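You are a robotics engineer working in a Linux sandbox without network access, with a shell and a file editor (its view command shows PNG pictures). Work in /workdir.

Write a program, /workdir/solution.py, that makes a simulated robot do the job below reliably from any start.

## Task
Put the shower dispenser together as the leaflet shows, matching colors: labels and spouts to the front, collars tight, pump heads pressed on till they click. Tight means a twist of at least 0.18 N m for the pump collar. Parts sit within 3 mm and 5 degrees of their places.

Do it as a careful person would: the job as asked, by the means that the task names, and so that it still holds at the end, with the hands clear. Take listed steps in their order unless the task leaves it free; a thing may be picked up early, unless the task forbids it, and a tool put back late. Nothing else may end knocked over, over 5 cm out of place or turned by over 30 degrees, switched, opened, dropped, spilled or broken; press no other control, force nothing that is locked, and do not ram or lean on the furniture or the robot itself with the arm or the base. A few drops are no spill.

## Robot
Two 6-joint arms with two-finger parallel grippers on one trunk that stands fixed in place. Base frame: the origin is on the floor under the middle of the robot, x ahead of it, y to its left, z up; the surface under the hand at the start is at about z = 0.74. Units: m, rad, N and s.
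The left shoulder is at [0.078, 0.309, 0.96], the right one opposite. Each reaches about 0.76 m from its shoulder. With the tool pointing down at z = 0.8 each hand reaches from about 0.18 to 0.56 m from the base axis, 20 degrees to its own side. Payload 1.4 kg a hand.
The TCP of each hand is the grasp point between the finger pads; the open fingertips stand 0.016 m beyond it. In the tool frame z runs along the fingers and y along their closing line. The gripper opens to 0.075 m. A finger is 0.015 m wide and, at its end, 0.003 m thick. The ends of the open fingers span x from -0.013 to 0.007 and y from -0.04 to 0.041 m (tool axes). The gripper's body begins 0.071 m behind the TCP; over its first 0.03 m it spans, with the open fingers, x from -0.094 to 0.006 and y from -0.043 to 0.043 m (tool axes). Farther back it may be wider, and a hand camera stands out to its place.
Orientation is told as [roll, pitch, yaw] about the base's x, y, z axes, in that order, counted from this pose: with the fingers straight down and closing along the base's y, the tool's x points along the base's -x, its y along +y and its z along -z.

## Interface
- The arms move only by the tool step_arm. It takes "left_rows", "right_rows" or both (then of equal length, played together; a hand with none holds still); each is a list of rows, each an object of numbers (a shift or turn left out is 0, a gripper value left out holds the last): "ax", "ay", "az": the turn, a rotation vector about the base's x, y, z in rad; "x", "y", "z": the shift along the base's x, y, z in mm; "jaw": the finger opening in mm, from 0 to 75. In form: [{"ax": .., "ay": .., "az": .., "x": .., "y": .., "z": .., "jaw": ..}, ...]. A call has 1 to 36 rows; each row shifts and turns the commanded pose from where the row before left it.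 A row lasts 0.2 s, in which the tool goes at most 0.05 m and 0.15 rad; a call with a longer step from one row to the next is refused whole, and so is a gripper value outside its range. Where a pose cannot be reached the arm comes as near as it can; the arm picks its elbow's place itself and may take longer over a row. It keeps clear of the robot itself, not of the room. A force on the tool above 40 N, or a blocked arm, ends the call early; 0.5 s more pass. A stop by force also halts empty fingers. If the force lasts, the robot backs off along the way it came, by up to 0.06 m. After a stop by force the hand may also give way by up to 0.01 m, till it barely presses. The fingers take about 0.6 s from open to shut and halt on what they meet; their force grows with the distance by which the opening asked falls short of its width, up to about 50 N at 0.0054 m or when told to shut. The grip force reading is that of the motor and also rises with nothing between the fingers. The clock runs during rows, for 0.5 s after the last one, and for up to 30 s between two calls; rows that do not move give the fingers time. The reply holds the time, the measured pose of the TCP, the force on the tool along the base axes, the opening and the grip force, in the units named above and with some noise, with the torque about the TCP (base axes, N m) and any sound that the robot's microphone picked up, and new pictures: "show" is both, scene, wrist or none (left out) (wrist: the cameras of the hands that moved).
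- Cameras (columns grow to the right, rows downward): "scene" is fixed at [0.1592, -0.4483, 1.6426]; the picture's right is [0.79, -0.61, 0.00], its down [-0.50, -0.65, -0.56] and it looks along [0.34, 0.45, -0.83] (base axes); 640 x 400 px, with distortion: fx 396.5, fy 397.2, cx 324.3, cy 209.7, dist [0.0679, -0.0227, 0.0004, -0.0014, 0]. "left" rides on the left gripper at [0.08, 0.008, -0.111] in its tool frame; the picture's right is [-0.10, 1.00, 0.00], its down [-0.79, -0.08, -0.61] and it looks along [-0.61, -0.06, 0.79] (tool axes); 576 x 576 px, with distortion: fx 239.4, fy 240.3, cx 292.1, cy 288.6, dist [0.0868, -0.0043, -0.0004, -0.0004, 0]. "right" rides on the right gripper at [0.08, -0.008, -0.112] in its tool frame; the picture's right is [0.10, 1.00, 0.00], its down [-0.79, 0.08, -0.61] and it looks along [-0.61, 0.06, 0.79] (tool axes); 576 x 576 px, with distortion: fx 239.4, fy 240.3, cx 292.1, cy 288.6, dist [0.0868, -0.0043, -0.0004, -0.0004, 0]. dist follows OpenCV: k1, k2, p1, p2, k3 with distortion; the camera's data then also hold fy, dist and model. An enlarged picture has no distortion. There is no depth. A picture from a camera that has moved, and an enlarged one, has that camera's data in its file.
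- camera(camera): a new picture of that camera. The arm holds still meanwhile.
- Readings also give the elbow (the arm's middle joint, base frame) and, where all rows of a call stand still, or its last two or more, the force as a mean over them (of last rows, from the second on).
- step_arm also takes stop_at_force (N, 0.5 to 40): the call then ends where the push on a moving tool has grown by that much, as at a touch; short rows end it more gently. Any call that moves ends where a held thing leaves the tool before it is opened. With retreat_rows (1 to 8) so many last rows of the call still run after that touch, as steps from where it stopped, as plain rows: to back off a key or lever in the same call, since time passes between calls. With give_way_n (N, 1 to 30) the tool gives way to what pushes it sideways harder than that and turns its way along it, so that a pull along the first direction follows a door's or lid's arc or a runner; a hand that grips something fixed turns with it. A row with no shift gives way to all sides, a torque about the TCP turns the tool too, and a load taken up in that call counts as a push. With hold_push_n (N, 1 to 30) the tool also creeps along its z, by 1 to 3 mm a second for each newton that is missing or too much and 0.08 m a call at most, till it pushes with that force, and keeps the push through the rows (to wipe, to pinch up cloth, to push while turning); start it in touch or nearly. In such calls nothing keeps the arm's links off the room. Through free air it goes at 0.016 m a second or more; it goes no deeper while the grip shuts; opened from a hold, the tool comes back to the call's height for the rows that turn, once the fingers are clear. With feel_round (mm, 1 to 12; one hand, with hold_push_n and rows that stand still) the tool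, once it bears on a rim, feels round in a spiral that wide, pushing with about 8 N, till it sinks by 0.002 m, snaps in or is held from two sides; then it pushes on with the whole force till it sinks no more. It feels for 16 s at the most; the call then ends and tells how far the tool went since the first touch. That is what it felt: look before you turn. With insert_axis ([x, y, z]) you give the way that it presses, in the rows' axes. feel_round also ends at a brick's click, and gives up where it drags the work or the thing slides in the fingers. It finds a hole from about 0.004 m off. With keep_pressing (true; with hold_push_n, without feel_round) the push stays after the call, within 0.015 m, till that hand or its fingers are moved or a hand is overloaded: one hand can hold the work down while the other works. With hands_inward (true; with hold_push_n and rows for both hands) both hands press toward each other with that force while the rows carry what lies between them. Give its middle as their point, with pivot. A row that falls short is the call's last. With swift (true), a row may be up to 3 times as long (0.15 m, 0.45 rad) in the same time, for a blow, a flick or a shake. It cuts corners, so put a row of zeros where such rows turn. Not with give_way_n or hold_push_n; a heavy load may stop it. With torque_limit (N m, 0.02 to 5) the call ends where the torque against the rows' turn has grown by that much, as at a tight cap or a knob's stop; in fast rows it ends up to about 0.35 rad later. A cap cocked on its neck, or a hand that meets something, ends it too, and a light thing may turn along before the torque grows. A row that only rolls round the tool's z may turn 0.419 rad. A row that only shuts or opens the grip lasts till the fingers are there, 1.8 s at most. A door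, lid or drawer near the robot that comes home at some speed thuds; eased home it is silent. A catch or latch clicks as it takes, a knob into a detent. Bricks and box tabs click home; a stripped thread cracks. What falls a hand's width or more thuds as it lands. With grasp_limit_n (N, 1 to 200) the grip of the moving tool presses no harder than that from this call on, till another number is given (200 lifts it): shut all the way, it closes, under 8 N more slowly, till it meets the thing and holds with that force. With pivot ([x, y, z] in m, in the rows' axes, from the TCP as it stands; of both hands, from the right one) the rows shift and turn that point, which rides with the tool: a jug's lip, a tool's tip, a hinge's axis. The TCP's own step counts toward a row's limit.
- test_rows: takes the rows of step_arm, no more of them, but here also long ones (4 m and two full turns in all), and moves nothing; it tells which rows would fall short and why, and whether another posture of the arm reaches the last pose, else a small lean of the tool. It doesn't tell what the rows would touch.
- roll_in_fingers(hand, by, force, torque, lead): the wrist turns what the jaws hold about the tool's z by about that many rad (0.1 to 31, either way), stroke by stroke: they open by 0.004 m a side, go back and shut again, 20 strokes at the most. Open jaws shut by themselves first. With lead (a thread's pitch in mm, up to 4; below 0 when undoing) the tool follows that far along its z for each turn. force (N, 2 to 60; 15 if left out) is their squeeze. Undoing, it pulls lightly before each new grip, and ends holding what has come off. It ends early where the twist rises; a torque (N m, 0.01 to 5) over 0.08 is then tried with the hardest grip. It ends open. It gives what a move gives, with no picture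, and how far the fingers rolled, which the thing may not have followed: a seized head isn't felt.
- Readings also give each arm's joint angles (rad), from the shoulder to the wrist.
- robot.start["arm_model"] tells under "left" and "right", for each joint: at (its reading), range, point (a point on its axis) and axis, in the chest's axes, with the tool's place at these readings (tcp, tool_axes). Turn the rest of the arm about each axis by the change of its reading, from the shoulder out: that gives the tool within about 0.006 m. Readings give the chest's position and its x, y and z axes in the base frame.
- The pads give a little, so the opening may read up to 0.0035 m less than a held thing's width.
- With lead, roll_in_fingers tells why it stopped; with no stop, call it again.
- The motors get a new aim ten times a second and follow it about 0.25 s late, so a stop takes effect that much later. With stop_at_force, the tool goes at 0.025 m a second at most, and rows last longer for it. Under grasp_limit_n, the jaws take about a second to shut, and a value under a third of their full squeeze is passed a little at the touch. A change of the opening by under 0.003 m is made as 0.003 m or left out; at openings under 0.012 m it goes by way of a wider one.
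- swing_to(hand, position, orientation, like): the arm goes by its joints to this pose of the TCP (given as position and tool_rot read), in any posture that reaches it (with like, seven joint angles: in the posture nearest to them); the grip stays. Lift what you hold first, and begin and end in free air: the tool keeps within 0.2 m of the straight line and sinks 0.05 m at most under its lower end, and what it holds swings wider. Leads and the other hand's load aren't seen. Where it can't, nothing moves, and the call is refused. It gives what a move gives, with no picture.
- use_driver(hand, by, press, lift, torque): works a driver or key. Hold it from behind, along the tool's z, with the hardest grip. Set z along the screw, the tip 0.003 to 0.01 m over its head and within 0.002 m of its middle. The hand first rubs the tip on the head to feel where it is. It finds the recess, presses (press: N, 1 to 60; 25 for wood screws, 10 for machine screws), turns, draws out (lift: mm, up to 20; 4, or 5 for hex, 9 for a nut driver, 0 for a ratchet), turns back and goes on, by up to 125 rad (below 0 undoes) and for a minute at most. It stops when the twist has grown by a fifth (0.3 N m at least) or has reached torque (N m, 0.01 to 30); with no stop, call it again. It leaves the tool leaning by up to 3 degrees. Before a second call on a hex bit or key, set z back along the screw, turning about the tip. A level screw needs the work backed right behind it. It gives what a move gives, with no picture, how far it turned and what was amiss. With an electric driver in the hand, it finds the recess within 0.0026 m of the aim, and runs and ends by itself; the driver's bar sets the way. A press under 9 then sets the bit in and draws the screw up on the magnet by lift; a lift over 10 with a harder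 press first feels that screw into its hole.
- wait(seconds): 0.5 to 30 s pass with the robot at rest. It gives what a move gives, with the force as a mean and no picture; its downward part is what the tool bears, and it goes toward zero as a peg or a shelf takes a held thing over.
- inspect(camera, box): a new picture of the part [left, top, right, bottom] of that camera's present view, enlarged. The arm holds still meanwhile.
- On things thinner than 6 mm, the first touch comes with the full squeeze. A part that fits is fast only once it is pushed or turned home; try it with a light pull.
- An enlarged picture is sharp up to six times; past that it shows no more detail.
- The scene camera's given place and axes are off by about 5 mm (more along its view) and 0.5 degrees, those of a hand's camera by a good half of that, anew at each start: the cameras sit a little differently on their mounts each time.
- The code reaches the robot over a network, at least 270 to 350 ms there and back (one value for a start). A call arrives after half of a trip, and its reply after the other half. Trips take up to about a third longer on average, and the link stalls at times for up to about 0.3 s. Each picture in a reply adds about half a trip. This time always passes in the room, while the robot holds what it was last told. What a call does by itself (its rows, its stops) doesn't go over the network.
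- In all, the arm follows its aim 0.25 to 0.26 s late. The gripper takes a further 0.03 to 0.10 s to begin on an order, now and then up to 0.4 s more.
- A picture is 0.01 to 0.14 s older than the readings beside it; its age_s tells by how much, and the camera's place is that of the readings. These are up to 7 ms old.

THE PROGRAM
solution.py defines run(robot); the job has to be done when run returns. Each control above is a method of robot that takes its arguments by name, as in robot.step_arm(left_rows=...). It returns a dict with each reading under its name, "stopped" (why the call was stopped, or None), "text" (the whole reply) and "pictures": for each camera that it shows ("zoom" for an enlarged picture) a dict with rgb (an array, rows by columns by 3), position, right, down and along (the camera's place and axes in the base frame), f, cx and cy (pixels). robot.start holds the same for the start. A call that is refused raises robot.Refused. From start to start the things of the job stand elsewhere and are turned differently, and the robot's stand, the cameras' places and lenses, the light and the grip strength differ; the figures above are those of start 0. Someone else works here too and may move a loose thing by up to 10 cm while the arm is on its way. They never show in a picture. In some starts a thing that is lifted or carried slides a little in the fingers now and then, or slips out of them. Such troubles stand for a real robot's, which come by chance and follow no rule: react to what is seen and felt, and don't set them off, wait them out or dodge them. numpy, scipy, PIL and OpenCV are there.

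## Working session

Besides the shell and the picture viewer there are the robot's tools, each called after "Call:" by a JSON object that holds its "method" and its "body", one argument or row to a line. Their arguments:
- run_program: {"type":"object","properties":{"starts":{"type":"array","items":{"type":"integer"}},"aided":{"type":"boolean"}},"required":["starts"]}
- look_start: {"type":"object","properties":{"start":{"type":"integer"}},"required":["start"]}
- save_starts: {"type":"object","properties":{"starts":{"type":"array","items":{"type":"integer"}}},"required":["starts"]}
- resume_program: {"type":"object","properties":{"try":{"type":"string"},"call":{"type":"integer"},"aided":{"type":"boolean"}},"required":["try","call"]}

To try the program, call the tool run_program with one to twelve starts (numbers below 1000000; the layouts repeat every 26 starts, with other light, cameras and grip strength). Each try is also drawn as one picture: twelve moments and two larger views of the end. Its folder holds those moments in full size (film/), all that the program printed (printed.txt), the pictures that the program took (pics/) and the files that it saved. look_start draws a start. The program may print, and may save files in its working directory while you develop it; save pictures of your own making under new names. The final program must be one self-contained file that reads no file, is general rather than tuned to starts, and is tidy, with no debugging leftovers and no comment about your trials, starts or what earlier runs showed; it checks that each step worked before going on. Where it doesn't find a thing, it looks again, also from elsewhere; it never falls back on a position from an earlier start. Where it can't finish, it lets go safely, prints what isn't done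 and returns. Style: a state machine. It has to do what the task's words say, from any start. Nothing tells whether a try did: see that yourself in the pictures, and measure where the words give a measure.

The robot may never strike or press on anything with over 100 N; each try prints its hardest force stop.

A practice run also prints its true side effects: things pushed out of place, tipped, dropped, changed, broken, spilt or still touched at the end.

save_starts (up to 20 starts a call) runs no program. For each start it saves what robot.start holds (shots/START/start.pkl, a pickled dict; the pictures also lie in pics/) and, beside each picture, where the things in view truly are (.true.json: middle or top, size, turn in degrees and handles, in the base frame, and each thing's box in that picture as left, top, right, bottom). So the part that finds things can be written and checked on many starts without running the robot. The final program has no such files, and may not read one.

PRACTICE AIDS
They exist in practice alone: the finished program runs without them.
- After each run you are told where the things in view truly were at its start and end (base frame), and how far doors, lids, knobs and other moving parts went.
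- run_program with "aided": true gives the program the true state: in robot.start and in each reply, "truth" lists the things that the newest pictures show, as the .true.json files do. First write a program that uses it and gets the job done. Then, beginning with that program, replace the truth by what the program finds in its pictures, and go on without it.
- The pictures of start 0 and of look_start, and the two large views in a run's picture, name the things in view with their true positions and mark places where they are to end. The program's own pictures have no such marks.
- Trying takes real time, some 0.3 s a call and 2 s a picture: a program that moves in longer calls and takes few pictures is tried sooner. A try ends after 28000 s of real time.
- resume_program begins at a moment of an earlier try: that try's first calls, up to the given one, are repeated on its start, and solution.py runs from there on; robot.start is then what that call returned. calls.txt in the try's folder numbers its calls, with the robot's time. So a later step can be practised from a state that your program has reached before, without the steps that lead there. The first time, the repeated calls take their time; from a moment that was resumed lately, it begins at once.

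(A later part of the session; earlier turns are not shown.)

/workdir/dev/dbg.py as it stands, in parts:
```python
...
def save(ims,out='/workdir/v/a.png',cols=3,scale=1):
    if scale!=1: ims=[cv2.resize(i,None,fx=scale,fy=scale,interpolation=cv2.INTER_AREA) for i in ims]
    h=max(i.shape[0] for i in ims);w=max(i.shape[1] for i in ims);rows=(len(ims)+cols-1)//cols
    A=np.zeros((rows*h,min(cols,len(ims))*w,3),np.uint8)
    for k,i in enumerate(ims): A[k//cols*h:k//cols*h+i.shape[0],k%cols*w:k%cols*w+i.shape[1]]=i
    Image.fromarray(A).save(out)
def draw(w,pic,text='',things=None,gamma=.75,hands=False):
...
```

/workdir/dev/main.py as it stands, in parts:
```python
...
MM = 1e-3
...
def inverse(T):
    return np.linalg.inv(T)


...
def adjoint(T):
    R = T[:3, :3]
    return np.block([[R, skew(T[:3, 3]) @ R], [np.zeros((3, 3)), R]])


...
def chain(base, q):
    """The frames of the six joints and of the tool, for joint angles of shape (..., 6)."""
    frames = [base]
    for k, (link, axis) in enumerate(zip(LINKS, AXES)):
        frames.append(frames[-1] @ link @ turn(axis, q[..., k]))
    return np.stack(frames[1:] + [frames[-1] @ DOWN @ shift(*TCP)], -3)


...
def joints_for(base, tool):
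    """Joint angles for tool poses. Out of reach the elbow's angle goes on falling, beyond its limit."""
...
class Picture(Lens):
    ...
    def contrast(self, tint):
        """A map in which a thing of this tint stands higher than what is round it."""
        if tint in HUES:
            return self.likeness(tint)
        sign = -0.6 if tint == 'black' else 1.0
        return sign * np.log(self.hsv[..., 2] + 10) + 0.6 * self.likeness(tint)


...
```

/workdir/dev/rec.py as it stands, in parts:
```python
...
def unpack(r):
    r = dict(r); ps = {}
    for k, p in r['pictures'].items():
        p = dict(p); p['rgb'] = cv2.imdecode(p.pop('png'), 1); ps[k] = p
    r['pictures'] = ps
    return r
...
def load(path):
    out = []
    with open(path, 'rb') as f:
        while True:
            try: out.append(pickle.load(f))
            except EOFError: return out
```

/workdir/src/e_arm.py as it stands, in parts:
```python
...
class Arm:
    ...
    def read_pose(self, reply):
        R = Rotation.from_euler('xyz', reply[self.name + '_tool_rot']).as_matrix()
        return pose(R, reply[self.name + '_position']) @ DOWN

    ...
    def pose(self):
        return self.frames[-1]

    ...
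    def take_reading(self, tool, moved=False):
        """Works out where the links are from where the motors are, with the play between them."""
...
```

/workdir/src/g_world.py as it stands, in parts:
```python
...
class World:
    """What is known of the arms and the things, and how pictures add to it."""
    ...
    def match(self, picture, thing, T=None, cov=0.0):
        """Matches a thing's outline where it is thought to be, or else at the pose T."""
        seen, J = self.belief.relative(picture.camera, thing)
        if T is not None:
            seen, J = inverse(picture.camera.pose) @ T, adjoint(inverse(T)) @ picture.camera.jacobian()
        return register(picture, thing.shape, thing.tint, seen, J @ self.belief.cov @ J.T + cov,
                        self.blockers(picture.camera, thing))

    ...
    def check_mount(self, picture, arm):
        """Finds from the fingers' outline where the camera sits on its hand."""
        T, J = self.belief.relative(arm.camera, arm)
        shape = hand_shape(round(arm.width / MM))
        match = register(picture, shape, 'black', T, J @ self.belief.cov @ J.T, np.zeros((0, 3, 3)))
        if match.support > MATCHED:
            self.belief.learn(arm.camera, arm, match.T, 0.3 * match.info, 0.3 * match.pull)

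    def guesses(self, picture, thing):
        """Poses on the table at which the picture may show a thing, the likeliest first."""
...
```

Call:
{"method": "run_program", "body": {
  "starts": [26,27,28,29,30,31,32,34,35,36,37,38],
  "aided": true
}}

```text
start 26: the program ran to its end; ended at 18 s after 14 calls; force stops 0; side effects: none; picture: runs/011_start26/film.png
truly, at the start (base frame, m): square shampoo bottle middle [0.536, 0.308, 0.812], turned 41.0 degrees; dip tube pump middle [0.658, -0.23, 0.831], turned -90.0 degrees; square conditioner bottle middle [0.563, 0.21, 0.812], turned 172.0 degrees; dip tube pump middle [0.658, -0.28, 0.831], turned -90.0 degrees; square body wash bottle middle [0.664, 0.173, 0.812], turned 139.0 degrees; dip tube pump middle [0.658, -0.33, 0.831], turned -90.0 degrees; bamboo neck yoke middle [0.453, -0.275, 0.763], turned -90.0 degrees; long drip trough middle [0.431, 0.025, 0.755], turned 127.0 degrees; pump collar middle [0.553, -0.21, 0.757], turned -90.0 degrees; teal pump head middle [0.462, 0.294, 0.759], turned 178.0 degrees; pump collar middle [0.553, -0.275, 0.757], turned -90.0 degrees; purple pump head middle [0.432, 0.151, 0.759], turned -110.0 degrees; pump collar middle [0.553, -0.34, 0.757], turned -90.0 degrees; orange pump head middle [0.431, 0.225, 0.759], turned -90.0 degrees
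truly, at the end (base frame, m): square shampoo bottle middle [0.536, 0.308, 0.812], turned 41.0 degrees; dip tube pump middle [0.658, -0.23, 0.831], turned -90.0 degrees; square conditioner bottle middle [0.563, 0.21, 0.812], turned 172.0 degrees; dip tube pump middle [0.658, -0.28, 0.831], turned -90.0 degrees; square body wash bottle middle [0.664, 0.173, 0.812], turned 139.0 degrees; dip tube pump middle [0.658, -0.33, 0.831], turned -90.0 degrees; bamboo neck yoke middle [0.453, -0.275, 0.763], turned -90.0 degrees; long drip trough middle [0.431, 0.025, 0.755], turned 127.0 degrees; pump collar middle [0.553, -0.21, 0.757], turned -90.0 degrees; teal pump head middle [0.462, 0.294, 0.759], turned 178.0 degrees; pump collar middle [0.553, -0.275, 0.757], turned -90.0 degrees; purple pump head middle [0.432, 0.151, 0.759], turned -110.0 degrees; pump collar middle [0.553, -0.34, 0.757], turned -90.0 degrees; orange pump head middle [0.431, 0.225, 0.759], turned -90.0 degrees; dispenser board middle [0.548, -0.02, 0.803], turned -90.0 degrees; bamboo dispenser holder middle [0.593, -0.02, 0.766], turned -90.0 degrees
False True None [[-0.47, -0.85, -0.77, -0.68, -0.66, -0.63], [0.47, 0.76, 0.48, 0.79, 0.67, 0.6]]

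start 27: the program ran to its end; ended at 18 s after 14 calls; force stops 0; side effects: none; picture: runs/011_start27/film.png
truly, at the start (base frame, m): square shampoo bottle middle [0.462, 0.283, 0.812], turned -26.0 degrees; dip tube pump middle [0.608, -0.23, 0.831], turned -90.0 degrees; square conditioner bottle middle [0.566, 0.26, 0.812], turned 179.0 degrees; dip tube pump middle [0.608, -0.28, 0.831], turned -90.0 degrees; square body wash bottle middle [0.762, 0.257, 0.766], turned 85.0 degrees; dip tube pump middle [0.608, -0.33, 0.831], turned -90.0 degrees; bamboo neck yoke middle [0.403, -0.275, 0.763], turned -90.0 degrees; long drip trough middle [0.409, 0.008, 0.755], turned -73.0 degrees; pump collar middle [0.522, -0.222, 0.757], turned 148.0 degrees; teal pump head middle [0.382, 0.296, 0.759], turned -75.0 degrees; pump collar middle [0.503, -0.275, 0.757], turned -90.0 degrees; purple pump head middle [0.382, 0.151, 0.759], turned -110.0 degrees; pump collar middle [0.503, -0.34, 0.757], turned -90.0 degrees; orange pump head middle [0.42, 0.215, 0.759], turned 77.0 degrees
truly, at the end (base frame, m): square shampoo bottle middle [0.462, 0.283, 0.812], turned -26.0 degrees; dip tube pump middle [0.608, -0.23, 0.831], turned -90.0 degrees; square conditioner bottle middle [0.566, 0.26, 0.812], turned 179.0 degrees; dip tube pump middle [0.608, -0.28, 0.831], turned -90.0 degrees; square body wash bottle middle [0.762, 0.257, 0.766], turned 85.0 degrees; dip tube pump middle [0.608, -0.33, 0.831], turned -90.0 degrees; bamboo neck yoke middle [0.403, -0.275, 0.763], turned -90.0 degrees; long drip trough middle [0.409, 0.008, 0.755], turned -73.0 degrees; pump collar middle [0.522, -0.222, 0.757], turned 148.0 degrees; teal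 pump head middle [0.382, 0.296, 0.759], turned -75.0 degrees; pump collar middle [0.503, -0.275, 0.757], turned -90.0 degrees; purple pump head middle [0.382, 0.151, 0.759], turned -110.0 degrees; pump collar middle [0.503, -0.34, 0.757], turned -90.0 degrees; orange pump head middle [0.42, 0.215, 0.759], turned 77.0 degrees; dispenser board middle [0.498, -0.02, 0.803], turned -90.0 degrees; bamboo dispenser holder middle [0.543, -0.02, 0.766], turned -90.0 degrees
True True None [[-0.48, -0.83, -0.75, -0.64, -0.63, -0.57], [0.44, 0.73, 0.42, 0.82, 0.75, 0.67]]

start 28: the program ran to its end; ended at 17 s after 14 calls; force stops 0; side effects: none; picture: runs/011_start28/film.png
truly, at the start (base frame, m): square shampoo bottle middle [0.425, 0.417, 0.812], turned -150.0 degrees; dip tube pump middle [0.558, -0.08, 0.831], turned -90.0 degrees; square conditioner bottle middle [0.665, 0.451, 0.785], turned -89.0 degrees; dip tube pump middle [0.558, -0.13, 0.831], turned -90.0 degrees; square body wash bottle middle [0.513, 0.298, 0.812], turned 3.0 degrees; dip tube pump middle [0.558, -0.18, 0.831], turned -90.0 degrees; bamboo neck yoke middle [0.353, -0.125, 0.763], turned -90.0 degrees; long drip trough middle [0.333, 0.13, 0.755], turned -90.0 degrees; pump collar middle [0.453, -0.06, 0.757], turned -90.0 degrees; teal pump head middle [0.332, 0.446, 0.759], turned -75.0 degrees; pump collar middle [0.453, -0.125, 0.757], turned -90.0 degrees; purple pump head middle [0.332, 0.301, 0.759], turned -110.0 degrees; pump collar middle [0.435, -0.173, 0.757], turned -10.0 degrees; orange pump head middle [0.331, 0.375, 0.759], turned -90.0 degrees; dispenser board middle [0.448, 0.13, 0.803], turned -90.0 degrees; bamboo dispenser holder middle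 [0.492, 0.13, 0.766], turned -90.0 degrees
truly, at the end (base frame, m): square shampoo bottle middle [0.425, 0.417, 0.812], turned -150.0 degrees; dip tube pump middle [0.558, -0.08, 0.831], turned -90.0 degrees; square conditioner bottle middle [0.665, 0.451, 0.785], turned -89.0 degrees; dip tube pump middle [0.558, -0.13, 0.831], turned -90.0 degrees; square body wash bottle middle [0.513, 0.298, 0.812], turned 3.0 degrees; dip tube pump middle [0.558, -0.18, 0.831], turned -90.0 degrees; bamboo neck yoke middle [0.353, -0.125, 0.763], turned -90.0 degrees; long drip trough middle [0.333, 0.13, 0.755], turned -90.0 degrees; pump collar middle [0.453, -0.06, 0.757], turned -90.0 degrees; teal pump head middle [0.332, 0.446, 0.759], turned -75.0 degrees; pump collar middle [0.453, -0.125, 0.757], turned -90.0 degrees; purple pump head middle [0.332, 0.301, 0.759], turned -110.0 degrees; pump collar middle [0.435, -0.173, 0.757], turned -10.0 degrees; orange pump head middle [0.331, 0.375, 0.759], turned -90.0 degrees; bamboo dispenser holder middle [0.492, 0.13, 0.766], turned -90.0 degrees; dispenser board middle [0.448, 0.13, 0.803], turned -90.0 degrees
False True None [[-0.44, -0.71, -0.83, -0.72, -0.7, -0.61], [0.49, 0.8, 0.47, 0.76, 0.69, 0.62]]

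start 29: the program ran to its end; ended at 16 s after 14 calls; force stops 0; side effects: none; picture: runs/011_start29/film.png
truly, at the start (base frame, m): square shampoo bottle middle [0.493, 0.344, 0.812], turned 26.0 degrees; dip tube pump middle [0.608, -0.18, 0.831], turned -90.0 degrees; square conditioner bottle middle [0.542, 0.177, 0.812], turned 3.0 degrees; dip tube pump middle [0.608, -0.23, 0.831], turned -90.0 degrees; square body wash bottle middle [0.637, 0.223, 0.812], turned -122.0 degrees; dip tube pump middle [0.608, -0.28, 0.831], turned -90.0 degrees; bamboo neck yoke middle [0.403, -0.225, 0.763], turned -90.0 degrees; long drip trough middle [0.403, 0.047, 0.755], turned -109.0 degrees; pump collar middle [0.503, -0.16, 0.757], turned -90.0 degrees; teal pump head middle [0.391, 0.328, 0.759], turned 72.0 degrees; pump collar middle [0.503, -0.225, 0.757], turned -90.0 degrees; purple pump head middle [0.372, 0.208, 0.759], turned -78.0 degrees; pump collar middle [0.503, -0.29, 0.757], turned -90.0 degrees; orange pump head middle [0.381, 0.275, 0.759], turned -90.0 degrees; dispenser board middle [0.498, 0.03, 0.803], turned -90.0 degrees; bamboo dispenser holder middle [0.543, 0.03, 0.766], turned -90.0 degrees
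truly, at the end (base frame, m): square shampoo bottle middle [0.493, 0.344, 0.812], turned 26.0 degrees; dip tube pump middle [0.608, -0.18, 0.831], turned -90.0 degrees; square conditioner bottle middle [0.542, 0.177, 0.812], turned 3.0 degrees; dip tube pump middle [0.608, -0.23, 0.831], turned -90.0 degrees; square body wash bottle middle [0.637, 0.223, 0.812], turned -122.0 degrees; dip tube pump middle [0.608, -0.28, 0.831], turned -90.0 degrees; bamboo neck yoke middle [0.403, -0.225, 0.763], turned -90.0 degrees; long drip trough middle [0.403, 0.047, 0.755], turned -109.0 degrees; pump collar middle [0.503, -0.16, 0.757], turned -90.0 degrees; teal pump head middle [0.391, 0.328, 0.759], turned 72.0 degrees; pump collar middle [0.503, -0.225, 0.757], turned -90.0 degrees; purple pump head middle [0.372, 0.208, 0.759], turned -78.0 degrees; pump collar middle [0.503, -0.29, 0.757], turned -90.0 degrees; orange pump head middle [0.381, 0.275, 0.759], turned -90.0 degrees; dispenser board middle [0.498, 0.03, 0.803], turned -90.0 degrees; bamboo dispenser holder middle [0.543, 0.03, 0.766], turned -90.0 degrees
True True None [[-0.46, -0.81, -0.65, -0.69, -0.66, -0.56], [0.33, 0.76, 0.49, 0.84, 0.81, 0.77]]

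start 30: the program crashed; ended at 4 s after 4 calls; force stops 0; side effects: none; picture: runs/011_start30/film.png
truly, at the start (base frame, m): square shampoo bottle middle [0.495, 0.406, 0.812], turned -115.0 degrees; dip tube pump middle [0.608, -0.13, 0.831], turned -90.0 degrees; square conditioner bottle middle [0.622, 0.363, 0.812], turned -117.0 degrees; dip tube pump middle [0.608, -0.18, 0.831], turned -90.0 degrees; square body wash bottle middle [0.596, 0.253, 0.812], turned -86.0 degrees; dip tube pump middle [0.608, -0.23, 0.831], turned -90.0 degrees; bamboo neck yoke middle [0.403, -0.175, 0.763], turned -90.0 degrees; long drip trough middle [0.42, 0.106, 0.755], turned 106.0 degrees; pump collar middle [0.503, -0.11, 0.757], turned -90.0 degrees; teal pump head middle [0.382, 0.396, 0.759], turned -75.0 degrees; pump collar middle [0.503, -0.175, 0.757], turned -90.0 degrees; purple pump head middle [0.389, 0.256, 0.759], turned 24.0 degrees; pump collar middle [0.503, -0.24, 0.757], turned -90.0 degrees; orange pump head middle [0.381, 0.325, 0.759], turned -90.0 degrees; dispenser board middle [0.498, 0.08, 0.803], turned -90.0 degrees; bamboo dispenser holder middle [0.543, 0.08, 0.766], turned -90.0 degrees
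truly, at the end (base frame, m): square shampoo bottle middle [0.495, 0.406, 0.812], turned -115.0 degrees; dip tube pump middle [0.608, -0.13, 0.831], turned -90.0 degrees; square conditioner bottle middle [0.622, 0.363, 0.812], turned -117.0 degrees; dip tube pump middle [0.608, -0.18, 0.831], turned -90.0 degrees; square body wash bottle middle [0.596, 0.253, 0.812], turned -86.0 degrees; dip tube pump middle [0.608, -0.23, 0.831], turned -90.0 degrees; bamboo neck yoke middle [0.403, -0.175, 0.763], turned -90.0 degrees; long drip trough middle [0.42, 0.106, 0.755], turned 106.0 degrees; pump collar middle [0.503, -0.11, 0.757], turned -90.0 degrees; teal pump head middle [0.382, 0.396, 0.759], turned -75.0 degrees; pump collar middle [0.503, -0.175, 0.757], turned -90.0 degrees; purple pump head middle [0.389, 0.256, 0.759], turned 24.0 degrees; pump collar middle [0.503, -0.24, 0.757], turned -90.0 degrees; orange pump head middle [0.381, 0.325, 0.759], turned -90.0 degrees; dispenser board middle [0.498, 0.08, 0.803], turned -90.0 degrees; bamboo dispenser holder middle [0.543, 0.08, 0.766], turned -90.0 degrees
True Traceback (most recent call last):
  File "<frozen runpy>", line 203, in _run_module_as_main
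  File "<frozen runpy>", line 88, in _run_code
  File "solution.py", line 16, in run
    c=np.array([.5,.05,MAT]);goto(a,c);robot.tag='first';p=d.picture(a,disc(c,.24))
                             ~~~~^^^^^
  File "solution.py", line 12, in goto
    d.travel(arm,q[np.argmin(cost)])
                   ~~~~~~~~~^^^^^^
    return _wrapfunc(a, 'argmin', axis=axis, out=out, **kwds)
    return bound(*args, **kwds)
ValueError: attempt to get argmin of an empty sequence

start 31: the program crashed; ended at 4 s after 4 calls; force stops 0; side effects: none; picture: runs/011_start31/film.png
truly, at the start (base frame, m): square shampoo bottle middle [0.523, 0.212, 0.812], turned -52.0 degrees; dip tube pump middle [0.658, -0.23, 0.831], turned -90.0 degrees; square conditioner bottle middle [0.661, 0.29, 0.812], turned -68.0 degrees; dip tube pump middle [0.658, -0.28, 0.831], turned -90.0 degrees; square body wash bottle middle [0.684, 0.169, 0.812], turned -91.0 degrees; dip tube pump middle [0.658, -0.33, 0.831], turned -90.0 degrees; bamboo neck yoke middle [0.453, -0.275, 0.763], turned -90.0 degrees; long drip trough middle [0.433, -0.02, 0.755], turned -90.0 degrees; pump collar middle [0.553, -0.21, 0.757], turned -90.0 degrees; teal pump head middle [0.432, 0.296, 0.759], turned -75.0 degrees; pump collar middle [0.553, -0.275, 0.757], turned -90.0 degrees; purple pump head middle [0.476, 0.122, 0.759], turned 132.0 degrees; pump collar middle [0.533, -0.352, 0.757], turned 28.0 degrees; orange pump head middle [0.431, 0.225, 0.759], turned -90.0 degrees; dispenser board middle [0.548, -0.02, 0.803], turned -90.0 degrees; bamboo dispenser holder middle [0.593, -0.02, 0.766], turned -90.0 degrees
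truly, at the end (base frame, m): square shampoo bottle middle [0.523, 0.212, 0.812], turned -52.0 degrees; dip tube pump middle [0.658, -0.23, 0.831], turned -90.0 degrees; square conditioner bottle middle [0.661, 0.29, 0.812], turned -68.0 degrees; dip tube pump middle [0.658, -0.28, 0.831], turned -90.0 degrees; square body wash bottle middle [0.684, 0.169, 0.812], turned -91.0 degrees; dip tube pump middle [0.658, -0.33, 0.831], turned -90.0 degrees; bamboo neck yoke middle [0.453, -0.275, 0.763], turned -90.0 degrees; long drip trough middle [0.433, -0.02, 0.755], turned -90.0 degrees; pump collar middle [0.553, -0.21, 0.757], turned -90.0 degrees; teal pump head middle [0.432, 0.296, 0.759], turned -75.0 degrees; pump collar middle [0.553, -0.275, 0.757], turned -90.0 degrees; purple pump head middle [0.476, 0.122, 0.759], turned 132.0 degrees; pump collar middle [0.533, -0.352, 0.757], turned 28.0 degrees; orange pump head middle [0.431, 0.225, 0.759], turned -90.0 degrees; dispenser board middle [0.548, -0.02, 0.803], turned -90.0 degrees; bamboo dispenser holder middle [0.593, -0.02, 0.766], turned -90.0 degrees
True Traceback (most recent call last):
  File "<frozen runpy>", line 203, in _run_module_as_main
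  File "<frozen runpy>", line 88, in _run_code
  File "solution.py", line 16, in run
    c=np.array([.5,.05,MAT]);goto(a,c);robot.tag='first';p=d.picture(a,disc(c,.24))
                             ~~~~^^^^^
  File "solution.py", line 12, in goto
    d.travel(arm,q[np.argmin(cost)])
                   ~~~~~~~~~^^^^^^
    return _wrapfunc(a, 'argmin', axis=axis, out=out, **kwds)
    return bound(*args, **kwds)
ValueError: attempt to get argmin of an empty sequence

start 32: the program ran to its end; ended at 18 s after 14 calls; force stops 0; side effects: none; picture: runs/011_start32/film.png
truly, at the start (base frame, m): square shampoo bottle middle [0.508, 0.376, 0.812], turned -64.0 degrees; dip tube pump middle [0.608, -0.13, 0.831], turned -90.0 degrees; square conditioner bottle middle [0.77, 0.351, 0.766], turned -5.0 degrees; dip tube pump middle [0.608, -0.18, 0.831], turned -90.0 degrees; square body wash bottle middle [0.606, 0.274, 0.812], turned -111.0 degrees; dip tube pump middle [0.608, -0.23, 0.831], turned -90.0 degrees; bamboo neck yoke middle [0.403, -0.175, 0.763], turned -90.0 degrees; long drip trough middle [0.434, 0.139, 0.755], turned 96.0 degrees; pump collar middle [0.503, -0.11, 0.757], turned -90.0 degrees; teal pump head middle [0.382, 0.396, 0.759], turned -75.0 degrees; pump collar middle [0.503, -0.175, 0.757], turned -90.0 degrees; purple pump head middle [0.375, 0.223, 0.759], turned 0.0 degrees; pump collar middle [0.503, -0.24, 0.757], turned -90.0 degrees; orange pump head middle [0.381, 0.325, 0.759], turned -90.0 degrees
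truly, at the end (base frame, m): square shampoo bottle middle [0.508, 0.376, 0.812], turned -64.0 degrees; dip tube pump middle [0.608, -0.13, 0.831], turned -90.0 degrees; square conditioner bottle middle [0.77, 0.351, 0.766], turned -5.0 degrees; dip tube pump middle [0.608, -0.18, 0.831], turned -90.0 degrees; square body wash bottle middle [0.606, 0.274, 0.812], turned -111.0 degrees; dip tube pump middle [0.608, -0.23, 0.831], turned -90.0 degrees; bamboo neck yoke middle [0.403, -0.175, 0.763], turned -90.0 degrees; long drip trough middle [0.434, 0.139, 0.755], turned 96.0 degrees; pump collar middle [0.503, -0.11, 0.757], turned -90.0 degrees; teal pump head middle [0.382, 0.396, 0.759], turned -75.0 degrees; pump collar middle [0.503, -0.175, 0.757], turned -90.0 degrees; purple pump head middle [0.375, 0.223, 0.759], turned 0.0 degrees; pump collar middle [0.503, -0.24, 0.757], turned -90.0 degrees; orange pump head middle [0.381, 0.325, 0.759], turned -90.0 degrees; dispenser board middle [0.498, 0.08, 0.803], turned -90.0 degrees; bamboo dispenser holder middle [0.542, 0.08, 0.766], turned -90.0 degrees
False True None [[-0.53, -0.85, -0.66, -0.72, -0.59, -0.42], [0.4, 0.72, 0.5, 0.85, 0.77, 0.67]]

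start 34: the program crashed; ended at 4 s after 4 calls; force stops 0; side effects: none; picture: runs/011_start34/film.png
truly, at the start (base frame, m): square shampoo bottle middle [0.412, 0.231, 0.812], turned -113.0 degrees; dip tube pump middle [0.558, -0.23, 0.831], turned -90.0 degrees; square conditioner bottle middle [0.657, 0.367, 0.779], turned 133.0 degrees; dip tube pump middle [0.558, -0.28, 0.831], turned -90.0 degrees; square body wash bottle middle [0.571, 0.172, 0.812], turned -139.0 degrees; dip tube pump middle [0.558, -0.33, 0.831], turned -90.0 degrees; bamboo neck yoke middle [0.353, -0.275, 0.763], turned -90.0 degrees; long drip trough middle [0.333, -0.02, 0.755], turned -90.0 degrees; pump collar middle [0.462, -0.22, 0.757], turned -87.0 degrees; teal pump head middle [0.332, 0.296, 0.759], turned -75.0 degrees; pump collar middle [0.453, -0.275, 0.757], turned -90.0 degrees; purple pump head middle [0.346, 0.166, 0.759], turned -88.0 degrees; pump collar middle [0.466, -0.341, 0.757], turned -157.0 degrees; orange pump head middle [0.331, 0.225, 0.759], turned -90.0 degrees; dispenser board middle [0.448, -0.02, 0.803], turned -90.0 degrees; bamboo dispenser holder middle [0.493, -0.02, 0.766], turned -90.0 degrees
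truly, at the end (base frame, m): square shampoo bottle middle [0.412, 0.231, 0.812], turned -113.0 degrees; dip tube pump middle [0.558, -0.23, 0.831], turned -90.0 degrees; square conditioner bottle middle [0.657, 0.367, 0.779], turned 133.0 degrees; dip tube pump middle [0.558, -0.28, 0.831], turned -90.0 degrees; square body wash bottle middle [0.571, 0.172, 0.812], turned -139.0 degrees; dip tube pump middle [0.558, -0.33, 0.831], turned -90.0 degrees; bamboo neck yoke middle [0.353, -0.275, 0.763], turned -90.0 degrees; long drip trough middle [0.333, -0.02, 0.755], turned -90.0 degrees; pump collar middle [0.462, -0.22, 0.757], turned -87.0 degrees; teal pump head middle [0.332, 0.296, 0.759], turned -75.0 degrees; pump collar middle [0.453, -0.275, 0.757], turned -90.0 degrees; purple pump head middle [0.346, 0.166, 0.759], turned -88.0 degrees; pump collar middle [0.466, -0.341, 0.757], turned -157.0 degrees; orange pump head middle [0.331, 0.225, 0.759], turned -90.0 degrees; dispenser board middle [0.448, -0.02, 0.803], turned -90.0 degrees; bamboo dispenser holder middle [0.493, -0.02, 0.766], turned -90.0 degrees
True Traceback (most recent call last):
  File "<frozen runpy>", line 203, in _run_module_as_main
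  File "<frozen runpy>", line 88, in _run_code
  File "solution.py", line 16, in run
    c=np.array([.5,.05,MAT]);goto(a,c);robot.tag='first';p=d.picture(a,disc(c,.24))
                             ~~~~^^^^^
  File "solution.py", line 12, in goto
    d.travel(arm,q[np.argmin(cost)])
                   ~~~~~~~~~^^^^^^
    return _wrapfunc(a, 'argmin', axis=axis, out=out, **kwds)
    return bound(*args, **kwds)
ValueError: attempt to get argmin of an empty sequence

start 35: the program crashed; ended at 4 s after 4 calls; force stops 0; side effects: none; picture: runs/011_start35/film.png
truly, at the start (base frame, m): square shampoo bottle middle [0.392, 0.338, 0.812], turned 3.0 degrees; dip tube pump middle [0.508, -0.18, 0.831], turned -90.0 degrees; square conditioner bottle middle [0.585, 0.328, 0.804], turned 91.0 degrees; dip tube pump middle [0.508, -0.23, 0.831], turned -90.0 degrees; square body wash bottle middle [0.404, 0.201, 0.812], turned -4.0 degrees; dip tube pump middle [0.508, -0.28, 0.831], turned -90.0 degrees; bamboo neck yoke middle [0.303, -0.225, 0.763], turned -90.0 degrees; long drip trough middle [0.261, -0.011, 0.755], turned -90.0 degrees; pump collar middle [0.403, -0.16, 0.757], turned -90.0 degrees; teal pump head middle [0.286, 0.329, 0.759], turned -158.0 degrees; pump collar middle [0.403, -0.225, 0.757], turned -90.0 degrees; purple pump head middle [0.281, 0.148, 0.759], turned -20.0 degrees; pump collar middle [0.403, -0.29, 0.757], turned -90.0 degrees; orange pump head middle [0.264, 0.238, 0.759], turned -106.0 degrees; dispenser board middle [0.398, 0.03, 0.803], turned -90.0 degrees; bamboo dispenser holder middle [0.442, 0.03, 0.766], turned -90.0 degrees
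truly, at the end (base frame, m): square shampoo bottle middle [0.392, 0.338, 0.812], turned 3.0 degrees; dip tube pump middle [0.508, -0.18, 0.831], turned -90.0 degrees; square conditioner bottle middle [0.585, 0.328, 0.804], turned 91.0 degrees; dip tube pump middle [0.508, -0.23, 0.831], turned -90.0 degrees; square body wash bottle middle [0.404, 0.201, 0.812], turned -4.0 degrees; dip tube pump middle [0.508, -0.28, 0.831], turned -90.0 degrees; bamboo neck yoke middle [0.303, -0.225, 0.763], turned -90.0 degrees; long drip trough middle [0.261, -0.011, 0.755], turned -90.0 degrees; pump collar middle [0.403, -0.16, 0.757], turned -90.0 degrees; teal pump head middle [0.286, 0.329, 0.759], turned -158.0 degrees; pump collar middle [0.403, -0.225, 0.757], turned -90.0 degrees; purple pump head middle [0.281, 0.148, 0.759], turned -20.0 degrees; pump collar middle [0.403, -0.29, 0.757], turned -90.0 degrees; orange pump head middle [0.264, 0.238, 0.759], turned -106.0 degrees; bamboo dispenser holder middle [0.442, 0.03, 0.766], turned -90.0 degrees; dispenser board middle [0.398, 0.03, 0.803], turned -90.0 degrees
True Traceback (most recent call last):
  File "<frozen runpy>", line 203, in _run_module_as_main
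  File "<frozen runpy>", line 88, in _run_code
  File "solution.py", line 16, in run
    c=np.array([.5,.05,MAT]);goto(a,c);robot.tag='first';p=d.picture(a,disc(c,.24))
                             ~~~~^^^^^
  File "solution.py", line 12, in goto
    d.travel(arm,q[np.argmin(cost)])
                   ~~~~~~~~~^^^^^^
    return _wrapfunc(a, 'argmin', axis=axis, out=out, **kwds)
    return bound(*args, **kwds)
ValueError: attempt to get argmin of an empty sequence

start 36: the program ran to its end; ended at 17 s after 14 calls; force stops 0; side effects: none; picture: runs/011_start36/film.png
truly, at the start (base frame, m): square shampoo bottle middle [0.451, 0.162, 0.812], turned -85.0 degrees; dip tube pump middle [0.558, -0.23, 0.831], turned -90.0 degrees; square conditioner bottle middle [0.533, 0.304, 0.812], turned 44.0 degrees; dip tube pump middle [0.558, -0.28, 0.831], turned -90.0 degrees; square body wash bottle middle [0.549, 0.138, 0.812], turned 59.0 degrees; dip tube pump middle [0.558, -0.33, 0.831], turned -90.0 degrees; bamboo neck yoke middle [0.353, -0.275, 0.763], turned -90.0 degrees; long drip trough middle [0.368, -0.009, 0.755], turned -94.0 degrees; pump collar middle [0.453, -0.21, 0.757], turned -90.0 degrees; teal pump head middle [0.372, 0.308, 0.759], turned 135.0 degrees; pump collar middle [0.453, -0.275, 0.757], turned -90.0 degrees; purple pump head middle [0.332, 0.151, 0.759], turned -110.0 degrees; pump collar middle [0.453, -0.34, 0.757], turned -90.0 degrees; orange pump head middle [0.331, 0.225, 0.759], turned -90.0 degrees
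truly, at the end (base frame, m): square shampoo bottle middle [0.451, 0.162, 0.812], turned -85.0 degrees; dip tube pump middle [0.558, -0.23, 0.831], turned -90.0 degrees; square conditioner bottle middle [0.533, 0.304, 0.812], turned 44.0 degrees; dip tube pump middle [0.558, -0.28, 0.831], turned -90.0 degrees; square body wash bottle middle [0.549, 0.138, 0.812], turned 59.0 degrees; dip tube pump middle [0.558, -0.33, 0.831], turned -90.0 degrees; bamboo neck yoke middle [0.353, -0.275, 0.763], turned -90.0 degrees; long drip trough middle [0.368, -0.009, 0.755], turned -94.0 degrees; pump collar middle [0.453, -0.21, 0.757], turned -90.0 degrees; teal pump head middle [0.372, 0.308, 0.759], turned 135.0 degrees; pump collar middle [0.453, -0.275, 0.757], turned -90.0 degrees; purple pump head middle [0.332, 0.151, 0.759], turned -110.0 degrees; pump collar middle [0.453, -0.34, 0.757], turned -90.0 degrees; orange pump head middle [0.331, 0.225, 0.759], turned -90.0 degrees; lavender guest soap middle [0.717, 0.33, 0.759], turned -86.0 degrees; bamboo drain grid middle [0.75, 0.428, 0.759], turned -2.0 degrees
True True None [[-0.44, -0.8, -1.01, -0.69, -0.62, -0.58], [0.43, 0.85, 0.39, 0.9, 0.75, 0.68]]

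start 37: the program ran to its end; ended at 16 s after 14 calls; force stops 0; side effects: none; picture: runs/011_start37/film.png
truly, at the start (base frame, m): square shampoo bottle middle [0.615, 0.468, 0.785], turned -174.0 degrees; dip tube pump middle [0.508, -0.08, 0.831], turned -90.0 degrees; square conditioner bottle middle [0.391, 0.335, 0.812], turned 109.0 degrees; dip tube pump middle [0.508, -0.13, 0.831], turned -90.0 degrees; square body wash bottle middle [0.527, 0.324, 0.812], turned 175.0 degrees; dip tube pump middle [0.508, -0.18, 0.831], turned -90.0 degrees; bamboo neck yoke middle [0.303, -0.125, 0.763], turned -90.0 degrees; long drip trough middle [0.324, 0.154, 0.755], turned 99.0 degrees; pump collar middle [0.403, -0.06, 0.757], turned -90.0 degrees; teal pump head middle [0.282, 0.446, 0.759], turned -75.0 degrees; pump collar middle [0.403, -0.125, 0.757], turned -90.0 degrees; purple pump head middle [0.3, 0.319, 0.759], turned 125.0 degrees; pump collar middle [0.4, -0.201, 0.757], turned 53.0 degrees; orange pump head middle [0.281, 0.375, 0.759], turned -90.0 degrees; dispenser board middle [0.398, 0.13, 0.803], turned -90.0 degrees; bamboo dispenser holder middle [0.443, 0.13, 0.766], turned -90.0 degrees
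truly, at the end (base frame, m): square shampoo bottle middle [0.615, 0.468, 0.785], turned -174.0 degrees; dip tube pump middle [0.508, -0.08, 0.831], turned -90.0 degrees; square conditioner bottle middle [0.391, 0.335, 0.812], turned 109.0 degrees; dip tube pump middle [0.508, -0.13, 0.831], turned -90.0 degrees; square body wash bottle middle [0.527, 0.324, 0.812], turned 175.0 degrees; dip tube pump middle [0.508, -0.18, 0.831], turned -90.0 degrees; bamboo neck yoke middle [0.303, -0.125, 0.763], turned -90.0 degrees; long drip trough middle [0.324, 0.154, 0.755], turned 99.0 degrees; pump collar middle [0.403, -0.06, 0.757], turned -90.0 degrees; teal pump head middle [0.282, 0.446, 0.759], turned -75.0 degrees; pump collar middle [0.403, -0.125, 0.757], turned -90.0 degrees; purple pump head middle [0.3, 0.319, 0.759], turned 125.0 degrees; pump collar middle [0.4, -0.201, 0.757], turned 53.0 degrees; orange pump head middle [0.281, 0.375, 0.759], turned -90.0 degrees; bamboo dispenser holder middle [0.443, 0.13, 0.766], turned -90.0 degrees; dispenser board middle [0.398, 0.13, 0.803], turned -90.0 degrees
True True None [[-0.46, -0.75, -0.7, -0.68, -0.62, -0.55], [0.41, 0.69, 0.45, 0.7, 0.78, 0.69]]

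start 38: the program ran to its end; ended at 17 s after 14 calls; force stops 0; side effects: none; picture: runs/011_start38/film.png
truly, at the start (base frame, m): square shampoo bottle middle [0.578, 0.448, 0.81], turned 140.0 degrees; dip tube pump middle [0.508, -0.08, 0.831], turned -90.0 degrees; square conditioner bottle middle [0.487, 0.457, 0.812], turned 99.0 degrees; dip tube pump middle [0.508, -0.13, 0.831], turned -90.0 degrees; square body wash bottle middle [0.547, 0.313, 0.812], turned 13.0 degrees; dip tube pump middle [0.508, -0.18, 0.831], turned -90.0 degrees; bamboo neck yoke middle [0.303, -0.125, 0.763], turned -90.0 degrees; long drip trough middle [0.283, 0.13, 0.755], turned -90.0 degrees; pump collar middle [0.403, -0.06, 0.757], turned -90.0 degrees; teal pump head middle [0.303, 0.403, 0.759], turned -76.0 degrees; pump collar middle [0.403, -0.125, 0.757], turned -90.0 degrees; purple pump head middle [0.316, 0.266, 0.759], turned 97.0 degrees; pump collar middle [0.403, -0.19, 0.757], turned -90.0 degrees; orange pump head middle [0.3, 0.337, 0.759], turned 138.0 degrees; dispenser board middle [0.398, 0.13, 0.803], turned -90.0 degrees; bamboo dispenser holder middle [0.443, 0.13, 0.766], turned -90.0 degrees
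truly, at the end (base frame, m): square shampoo bottle middle [0.578, 0.448, 0.81], turned 140.0 degrees; dip tube pump middle [0.508, -0.08, 0.831], turned -90.0 degrees; square conditioner bottle middle [0.487, 0.457, 0.812], turned 99.0 degrees; dip tube pump middle [0.508, -0.13, 0.831], turned -90.0 degrees; square body wash bottle middle [0.547, 0.313, 0.812], turned 13.0 degrees; dip tube pump middle [0.508, -0.18, 0.831], turned -90.0 degrees; bamboo neck yoke middle [0.303, -0.125, 0.763], turned -90.0 degrees; long drip trough middle [0.283, 0.13, 0.755], turned -90.0 degrees; pump collar middle [0.403, -0.06, 0.757], turned -90.0 degrees; teal pump head middle [0.303, 0.403, 0.759], turned -76.0 degrees; pump collar middle [0.403, -0.125, 0.757], turned -90.0 degrees; purple pump head middle [0.316, 0.266, 0.759], turned 97.0 degrees; pump collar middle [0.403, -0.19, 0.757], turned -90.0 degrees; orange pump head middle [0.3, 0.337, 0.759], turned 138.0 degrees; bamboo dispenser holder middle [0.443, 0.13, 0.766], turned -90.0 degrees; dispenser board middle [0.398, 0.13, 0.803], turned -90.0 degrees
True True None [[-0.44, -0.72, -0.9, -0.69, -0.66, -0.62], [0.54, 0.83, 0.47, 0.89, 0.72, 0.67]]
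```

```bash
cd /workdir; cat >> dev/dbg.py <<'EOF'
def replay(path):
    """yields (world, n, tag, picture, arm, truth) for each picture of a recorded run, keeping the arms' readings"""
    L=rec.load(path);st=rec.unpack(L[0][3]);w=World(st);A={a.name:a for a in w.arms}
    truth=list({(t['name'],tuple(t['centre'])):t for l in L for t in l[3].get('truth',[])}.values())
    for n,name,kw,r,tag in L[1:]:
        r=rec.unpack(r)
        for a in w.arms:
            for row in kw.get(a.name+'_rows',[]):
                T=chain(a.mount,a.command)[-1];T=pose(Rotation.from_rotvec([row.get(k,0) for k in('ax','ay','az')]).as_matrix()@T[:3,:3],T[:3,3]+np.array([row.get(k,0) for k in 'xyz'])*MM);a.command=joints_for(a.mount,T)
            if name=='step_arm': a.take_reading(a.read_pose(r),a.name+'_rows' in kw);a.width=r[a.name+'_gripper_width']
        if name in('camera','inspect'):
            a=A[kw['camera']];p=Picture(list(r['pictures'].values())[0],a.camera);a.take_reading(p.read@inverse(a.eye))
            yield w,n,tag,p,a,truth
EOF
cat > t.py <<'EOF'
from dev.dbg import *
ims=[]
for s in (28,32):
    for w,n,tag,p,a,truth in replay(f'runs/011_start{s}/rec.pkl'):
        if tag=='mount' and a.name=='right': continue
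        if tag=='mount': w.check_mount(p,a)
        ims.append(draw(w,p,f'{s} {a.name} {tag}',hands=True,gamma=1))
save(ims,cols=4,scale=.62)
EOF
python3 t.py
```

```text
(no output)
```

View /workdir/v/a.png

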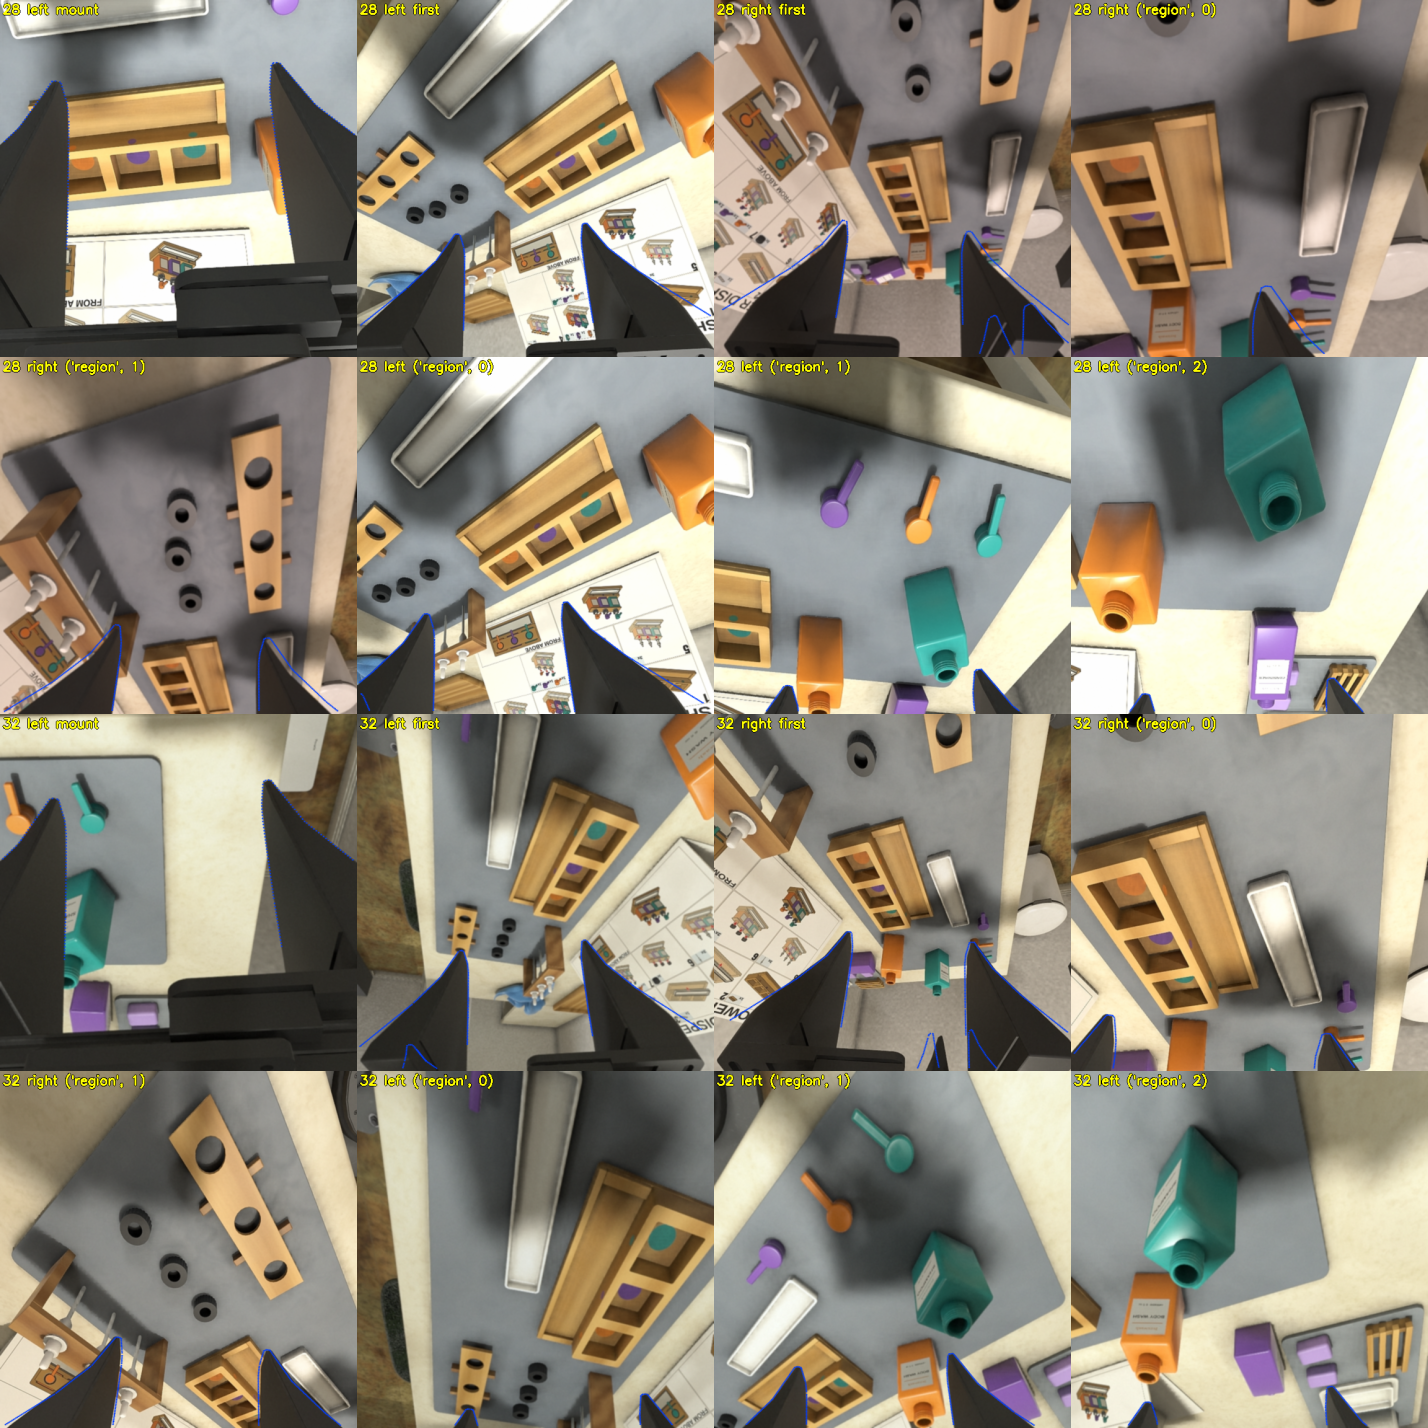

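```bash
cd /workdir; cat > t.py <<'EOF'
from dev.dbg import *
import glob
ims=[]
for s in (0,1,2,3,4,5,6,8,9,10,11,12,26,27,28,52,53,54):
    st=pickle.load(open(f'shots/{s}/start.pkl','rb'));p=st['pictures']['scene']
    print(s,np.round(p['position'],2),np.round(p['along'],2),round(p['f']),end=' | ')
    if s in(1,2,6,9,11,27,28,53,54): ims.append(p['rgb'])
save(ims,cols=3,scale=.72)
EOF
python3 t.py
```

```text
0 [ 0.16 -0.45  1.64] [ 0.34  0.45 -0.83] 396 | 1 [ 0.16 -0.44  1.66] [ 0.29  0.46 -0.84] 428 | 2 [ 0.02 -0.31  2.18] [ 0.23  0.33 -0.91] 552 | 3 [ 0.43 -0.81  1.43] [-0.    0.82 -0.57] 476 | 4 [0.05 0.29 2.13] [ 0.25 -0.19 -0.95] 496 | 5 [ 0.28 -0.77  1.53] [ 0.22  0.71 -0.67] 484 | 6 [ 0.31 -0.55  1.74] [ 0.14  0.57 -0.81] 456 | 8 [0.24 0.64 1.61] [ 0.22 -0.64 -0.74] 405 | 9 [0.14 0.76 1.43] [ 0.24 -0.77 -0.59] 418 | 10 [ 0.28 -0.86  1.15] [ 0.23  0.91 -0.34] 487 | 11 [0.02 0.24 2.24] [ 0.19 -0.08 -0.98] 551 | 12 [-0.09  0.64  2.  ] [ 0.35 -0.38 -0.86] 524 | 26 [ 0.25 -0.64  1.64] [ 0.26  0.61 -0.74] 476 | 27 [-0.09 -1.24  2.01] [ 0.29  0.7  -0.65] 552 | 28 [-0.   -0.4   1.73] [ 0.37  0.4  -0.84] 478 | 52 [ 0.13 -0.91  2.27] [ 0.22  0.53 -0.82] 552 | 53 [ 0.12 -0.74  1.88] [ 0.23  0.57 -0.79] 552 | 54 [-0.08 -0.4   1.69] [ 0.38  0.46 -0.8 ] 476 | 
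```

View /workdir/v/a.png

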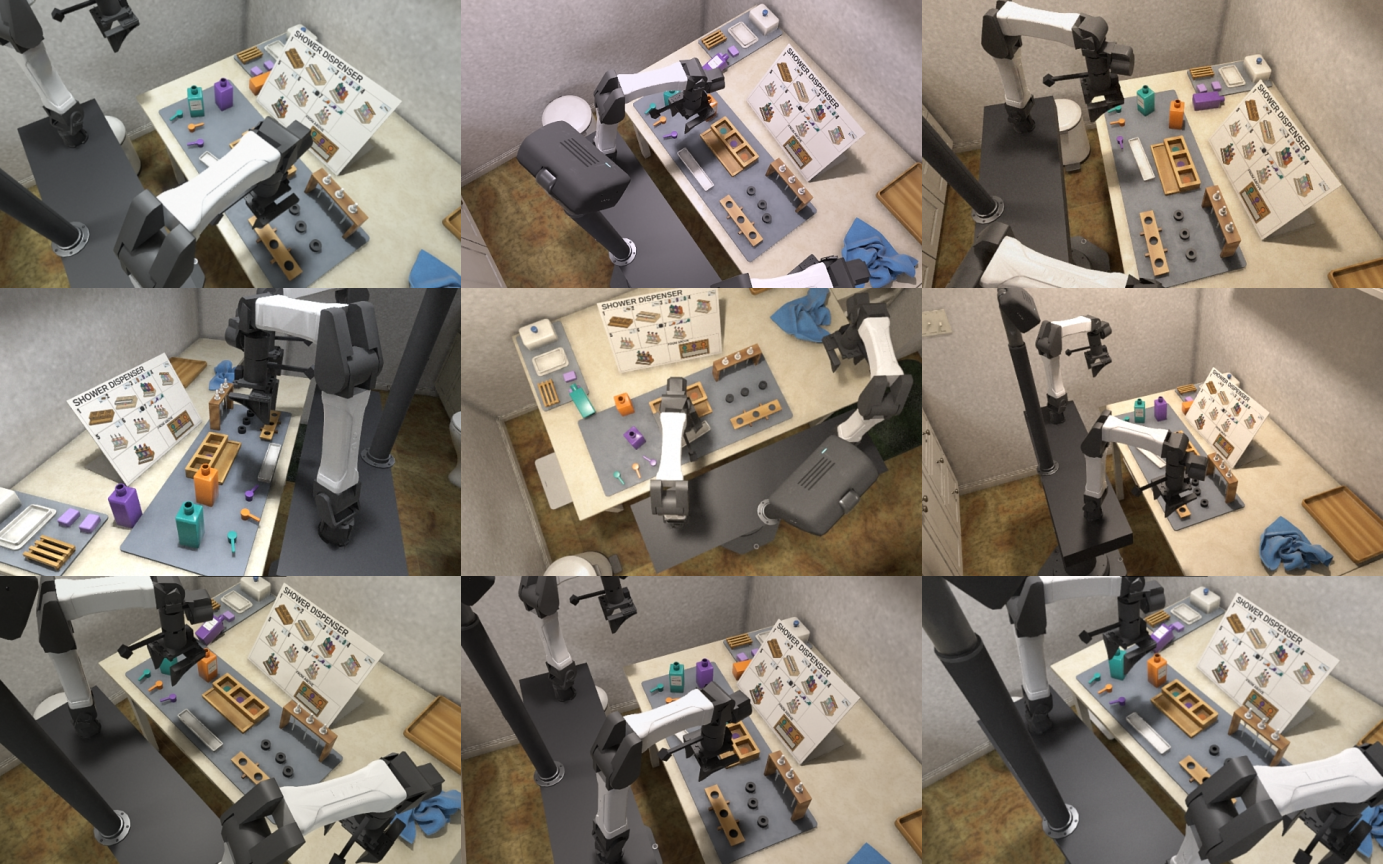

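```bash
cd /workdir; cat > t.py <<'EOF'
from dev.dbg import *
ims=[]
for s in (26,28,32):
    for w,n,tag,p,a,truth in replay(f'runs/011_start{s}/rec.pkl'):
        if tag=='mount': w.check_mount(p,a);continue
        for th in (w.holder,w.trough):
            G=w.guesses(p,th);print(s,th.name,[(round(g[0],2),g[1][:2,3].round(2).tolist(),round(np.degrees(np.arctan2(g[1][1,0],g[1][0,0])))) for g in G[:4]])
            c=p.contrast(th.tint);c=(c-c.min())/(c.max()-c.min());ims.append(np.uint8(np.dstack([c]*3)*255))
            for sc,T,rest in G[:2]:
                A=adjoint(pose(T[:3,:3].T,th.shape.centre));m=w.match(p,th,T,(A*rest.sigma**2)@A.T);print('   ',round(m.support,2),m.points,end='')
            print()
        ims.append(np.uint8(p.rgb))
        break
save(ims,cols=3,scale=.6)
EOF
python3 t.py
```

```text
26 holder [(0.58, [0.6, -0.08], 0), (0.51, [0.61, -0.1], 8), (0.48, [0.28, 0.01], -8), (0.47, [0.28, 0.02], -32)]
    0.39 335    0.4 328
26 trough [(0.87, [0.37, -0.16], 0), (0.71, [0.37, -0.15], 6), (0.6, [0.74, -0.21], 30), (0.57, [0.84, -0.39], 36)]
    0.4 299    0.36 271
28 holder [(0.44, [0.51, 0.07], 8), (0.43, [0.51, 0.08], 0), (0.35, [0.56, 0.23], -24), (0.34, [0.37, -0.16], 8)]
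    0.42 556    0.42 558
28 trough [(0.72, [0.63, -0.4], 18), (0.68, [0.64, -0.41], 12), (0.55, [0.89, -0.48], 42), (0.53, [0.71, -0.27], 24)]
    0.57 31    0.37 60
32 holder [(0.56, [0.92, -0.64], 24), (0.56, [0.92, -0.64], 32), (0.56, [0.56, 0.02], 0), (0.52, [0.55, 0.02], -8)]
    0.17 239    0.16 162
32 trough [(0.68, [0.33, -0.37], 162), (0.65, [0.32, -0.37], 156), (0.6, [0.32, -0.28], 0), (0.57, [0.32, -0.08], 174)]
    0.3 67    0.29 29
```

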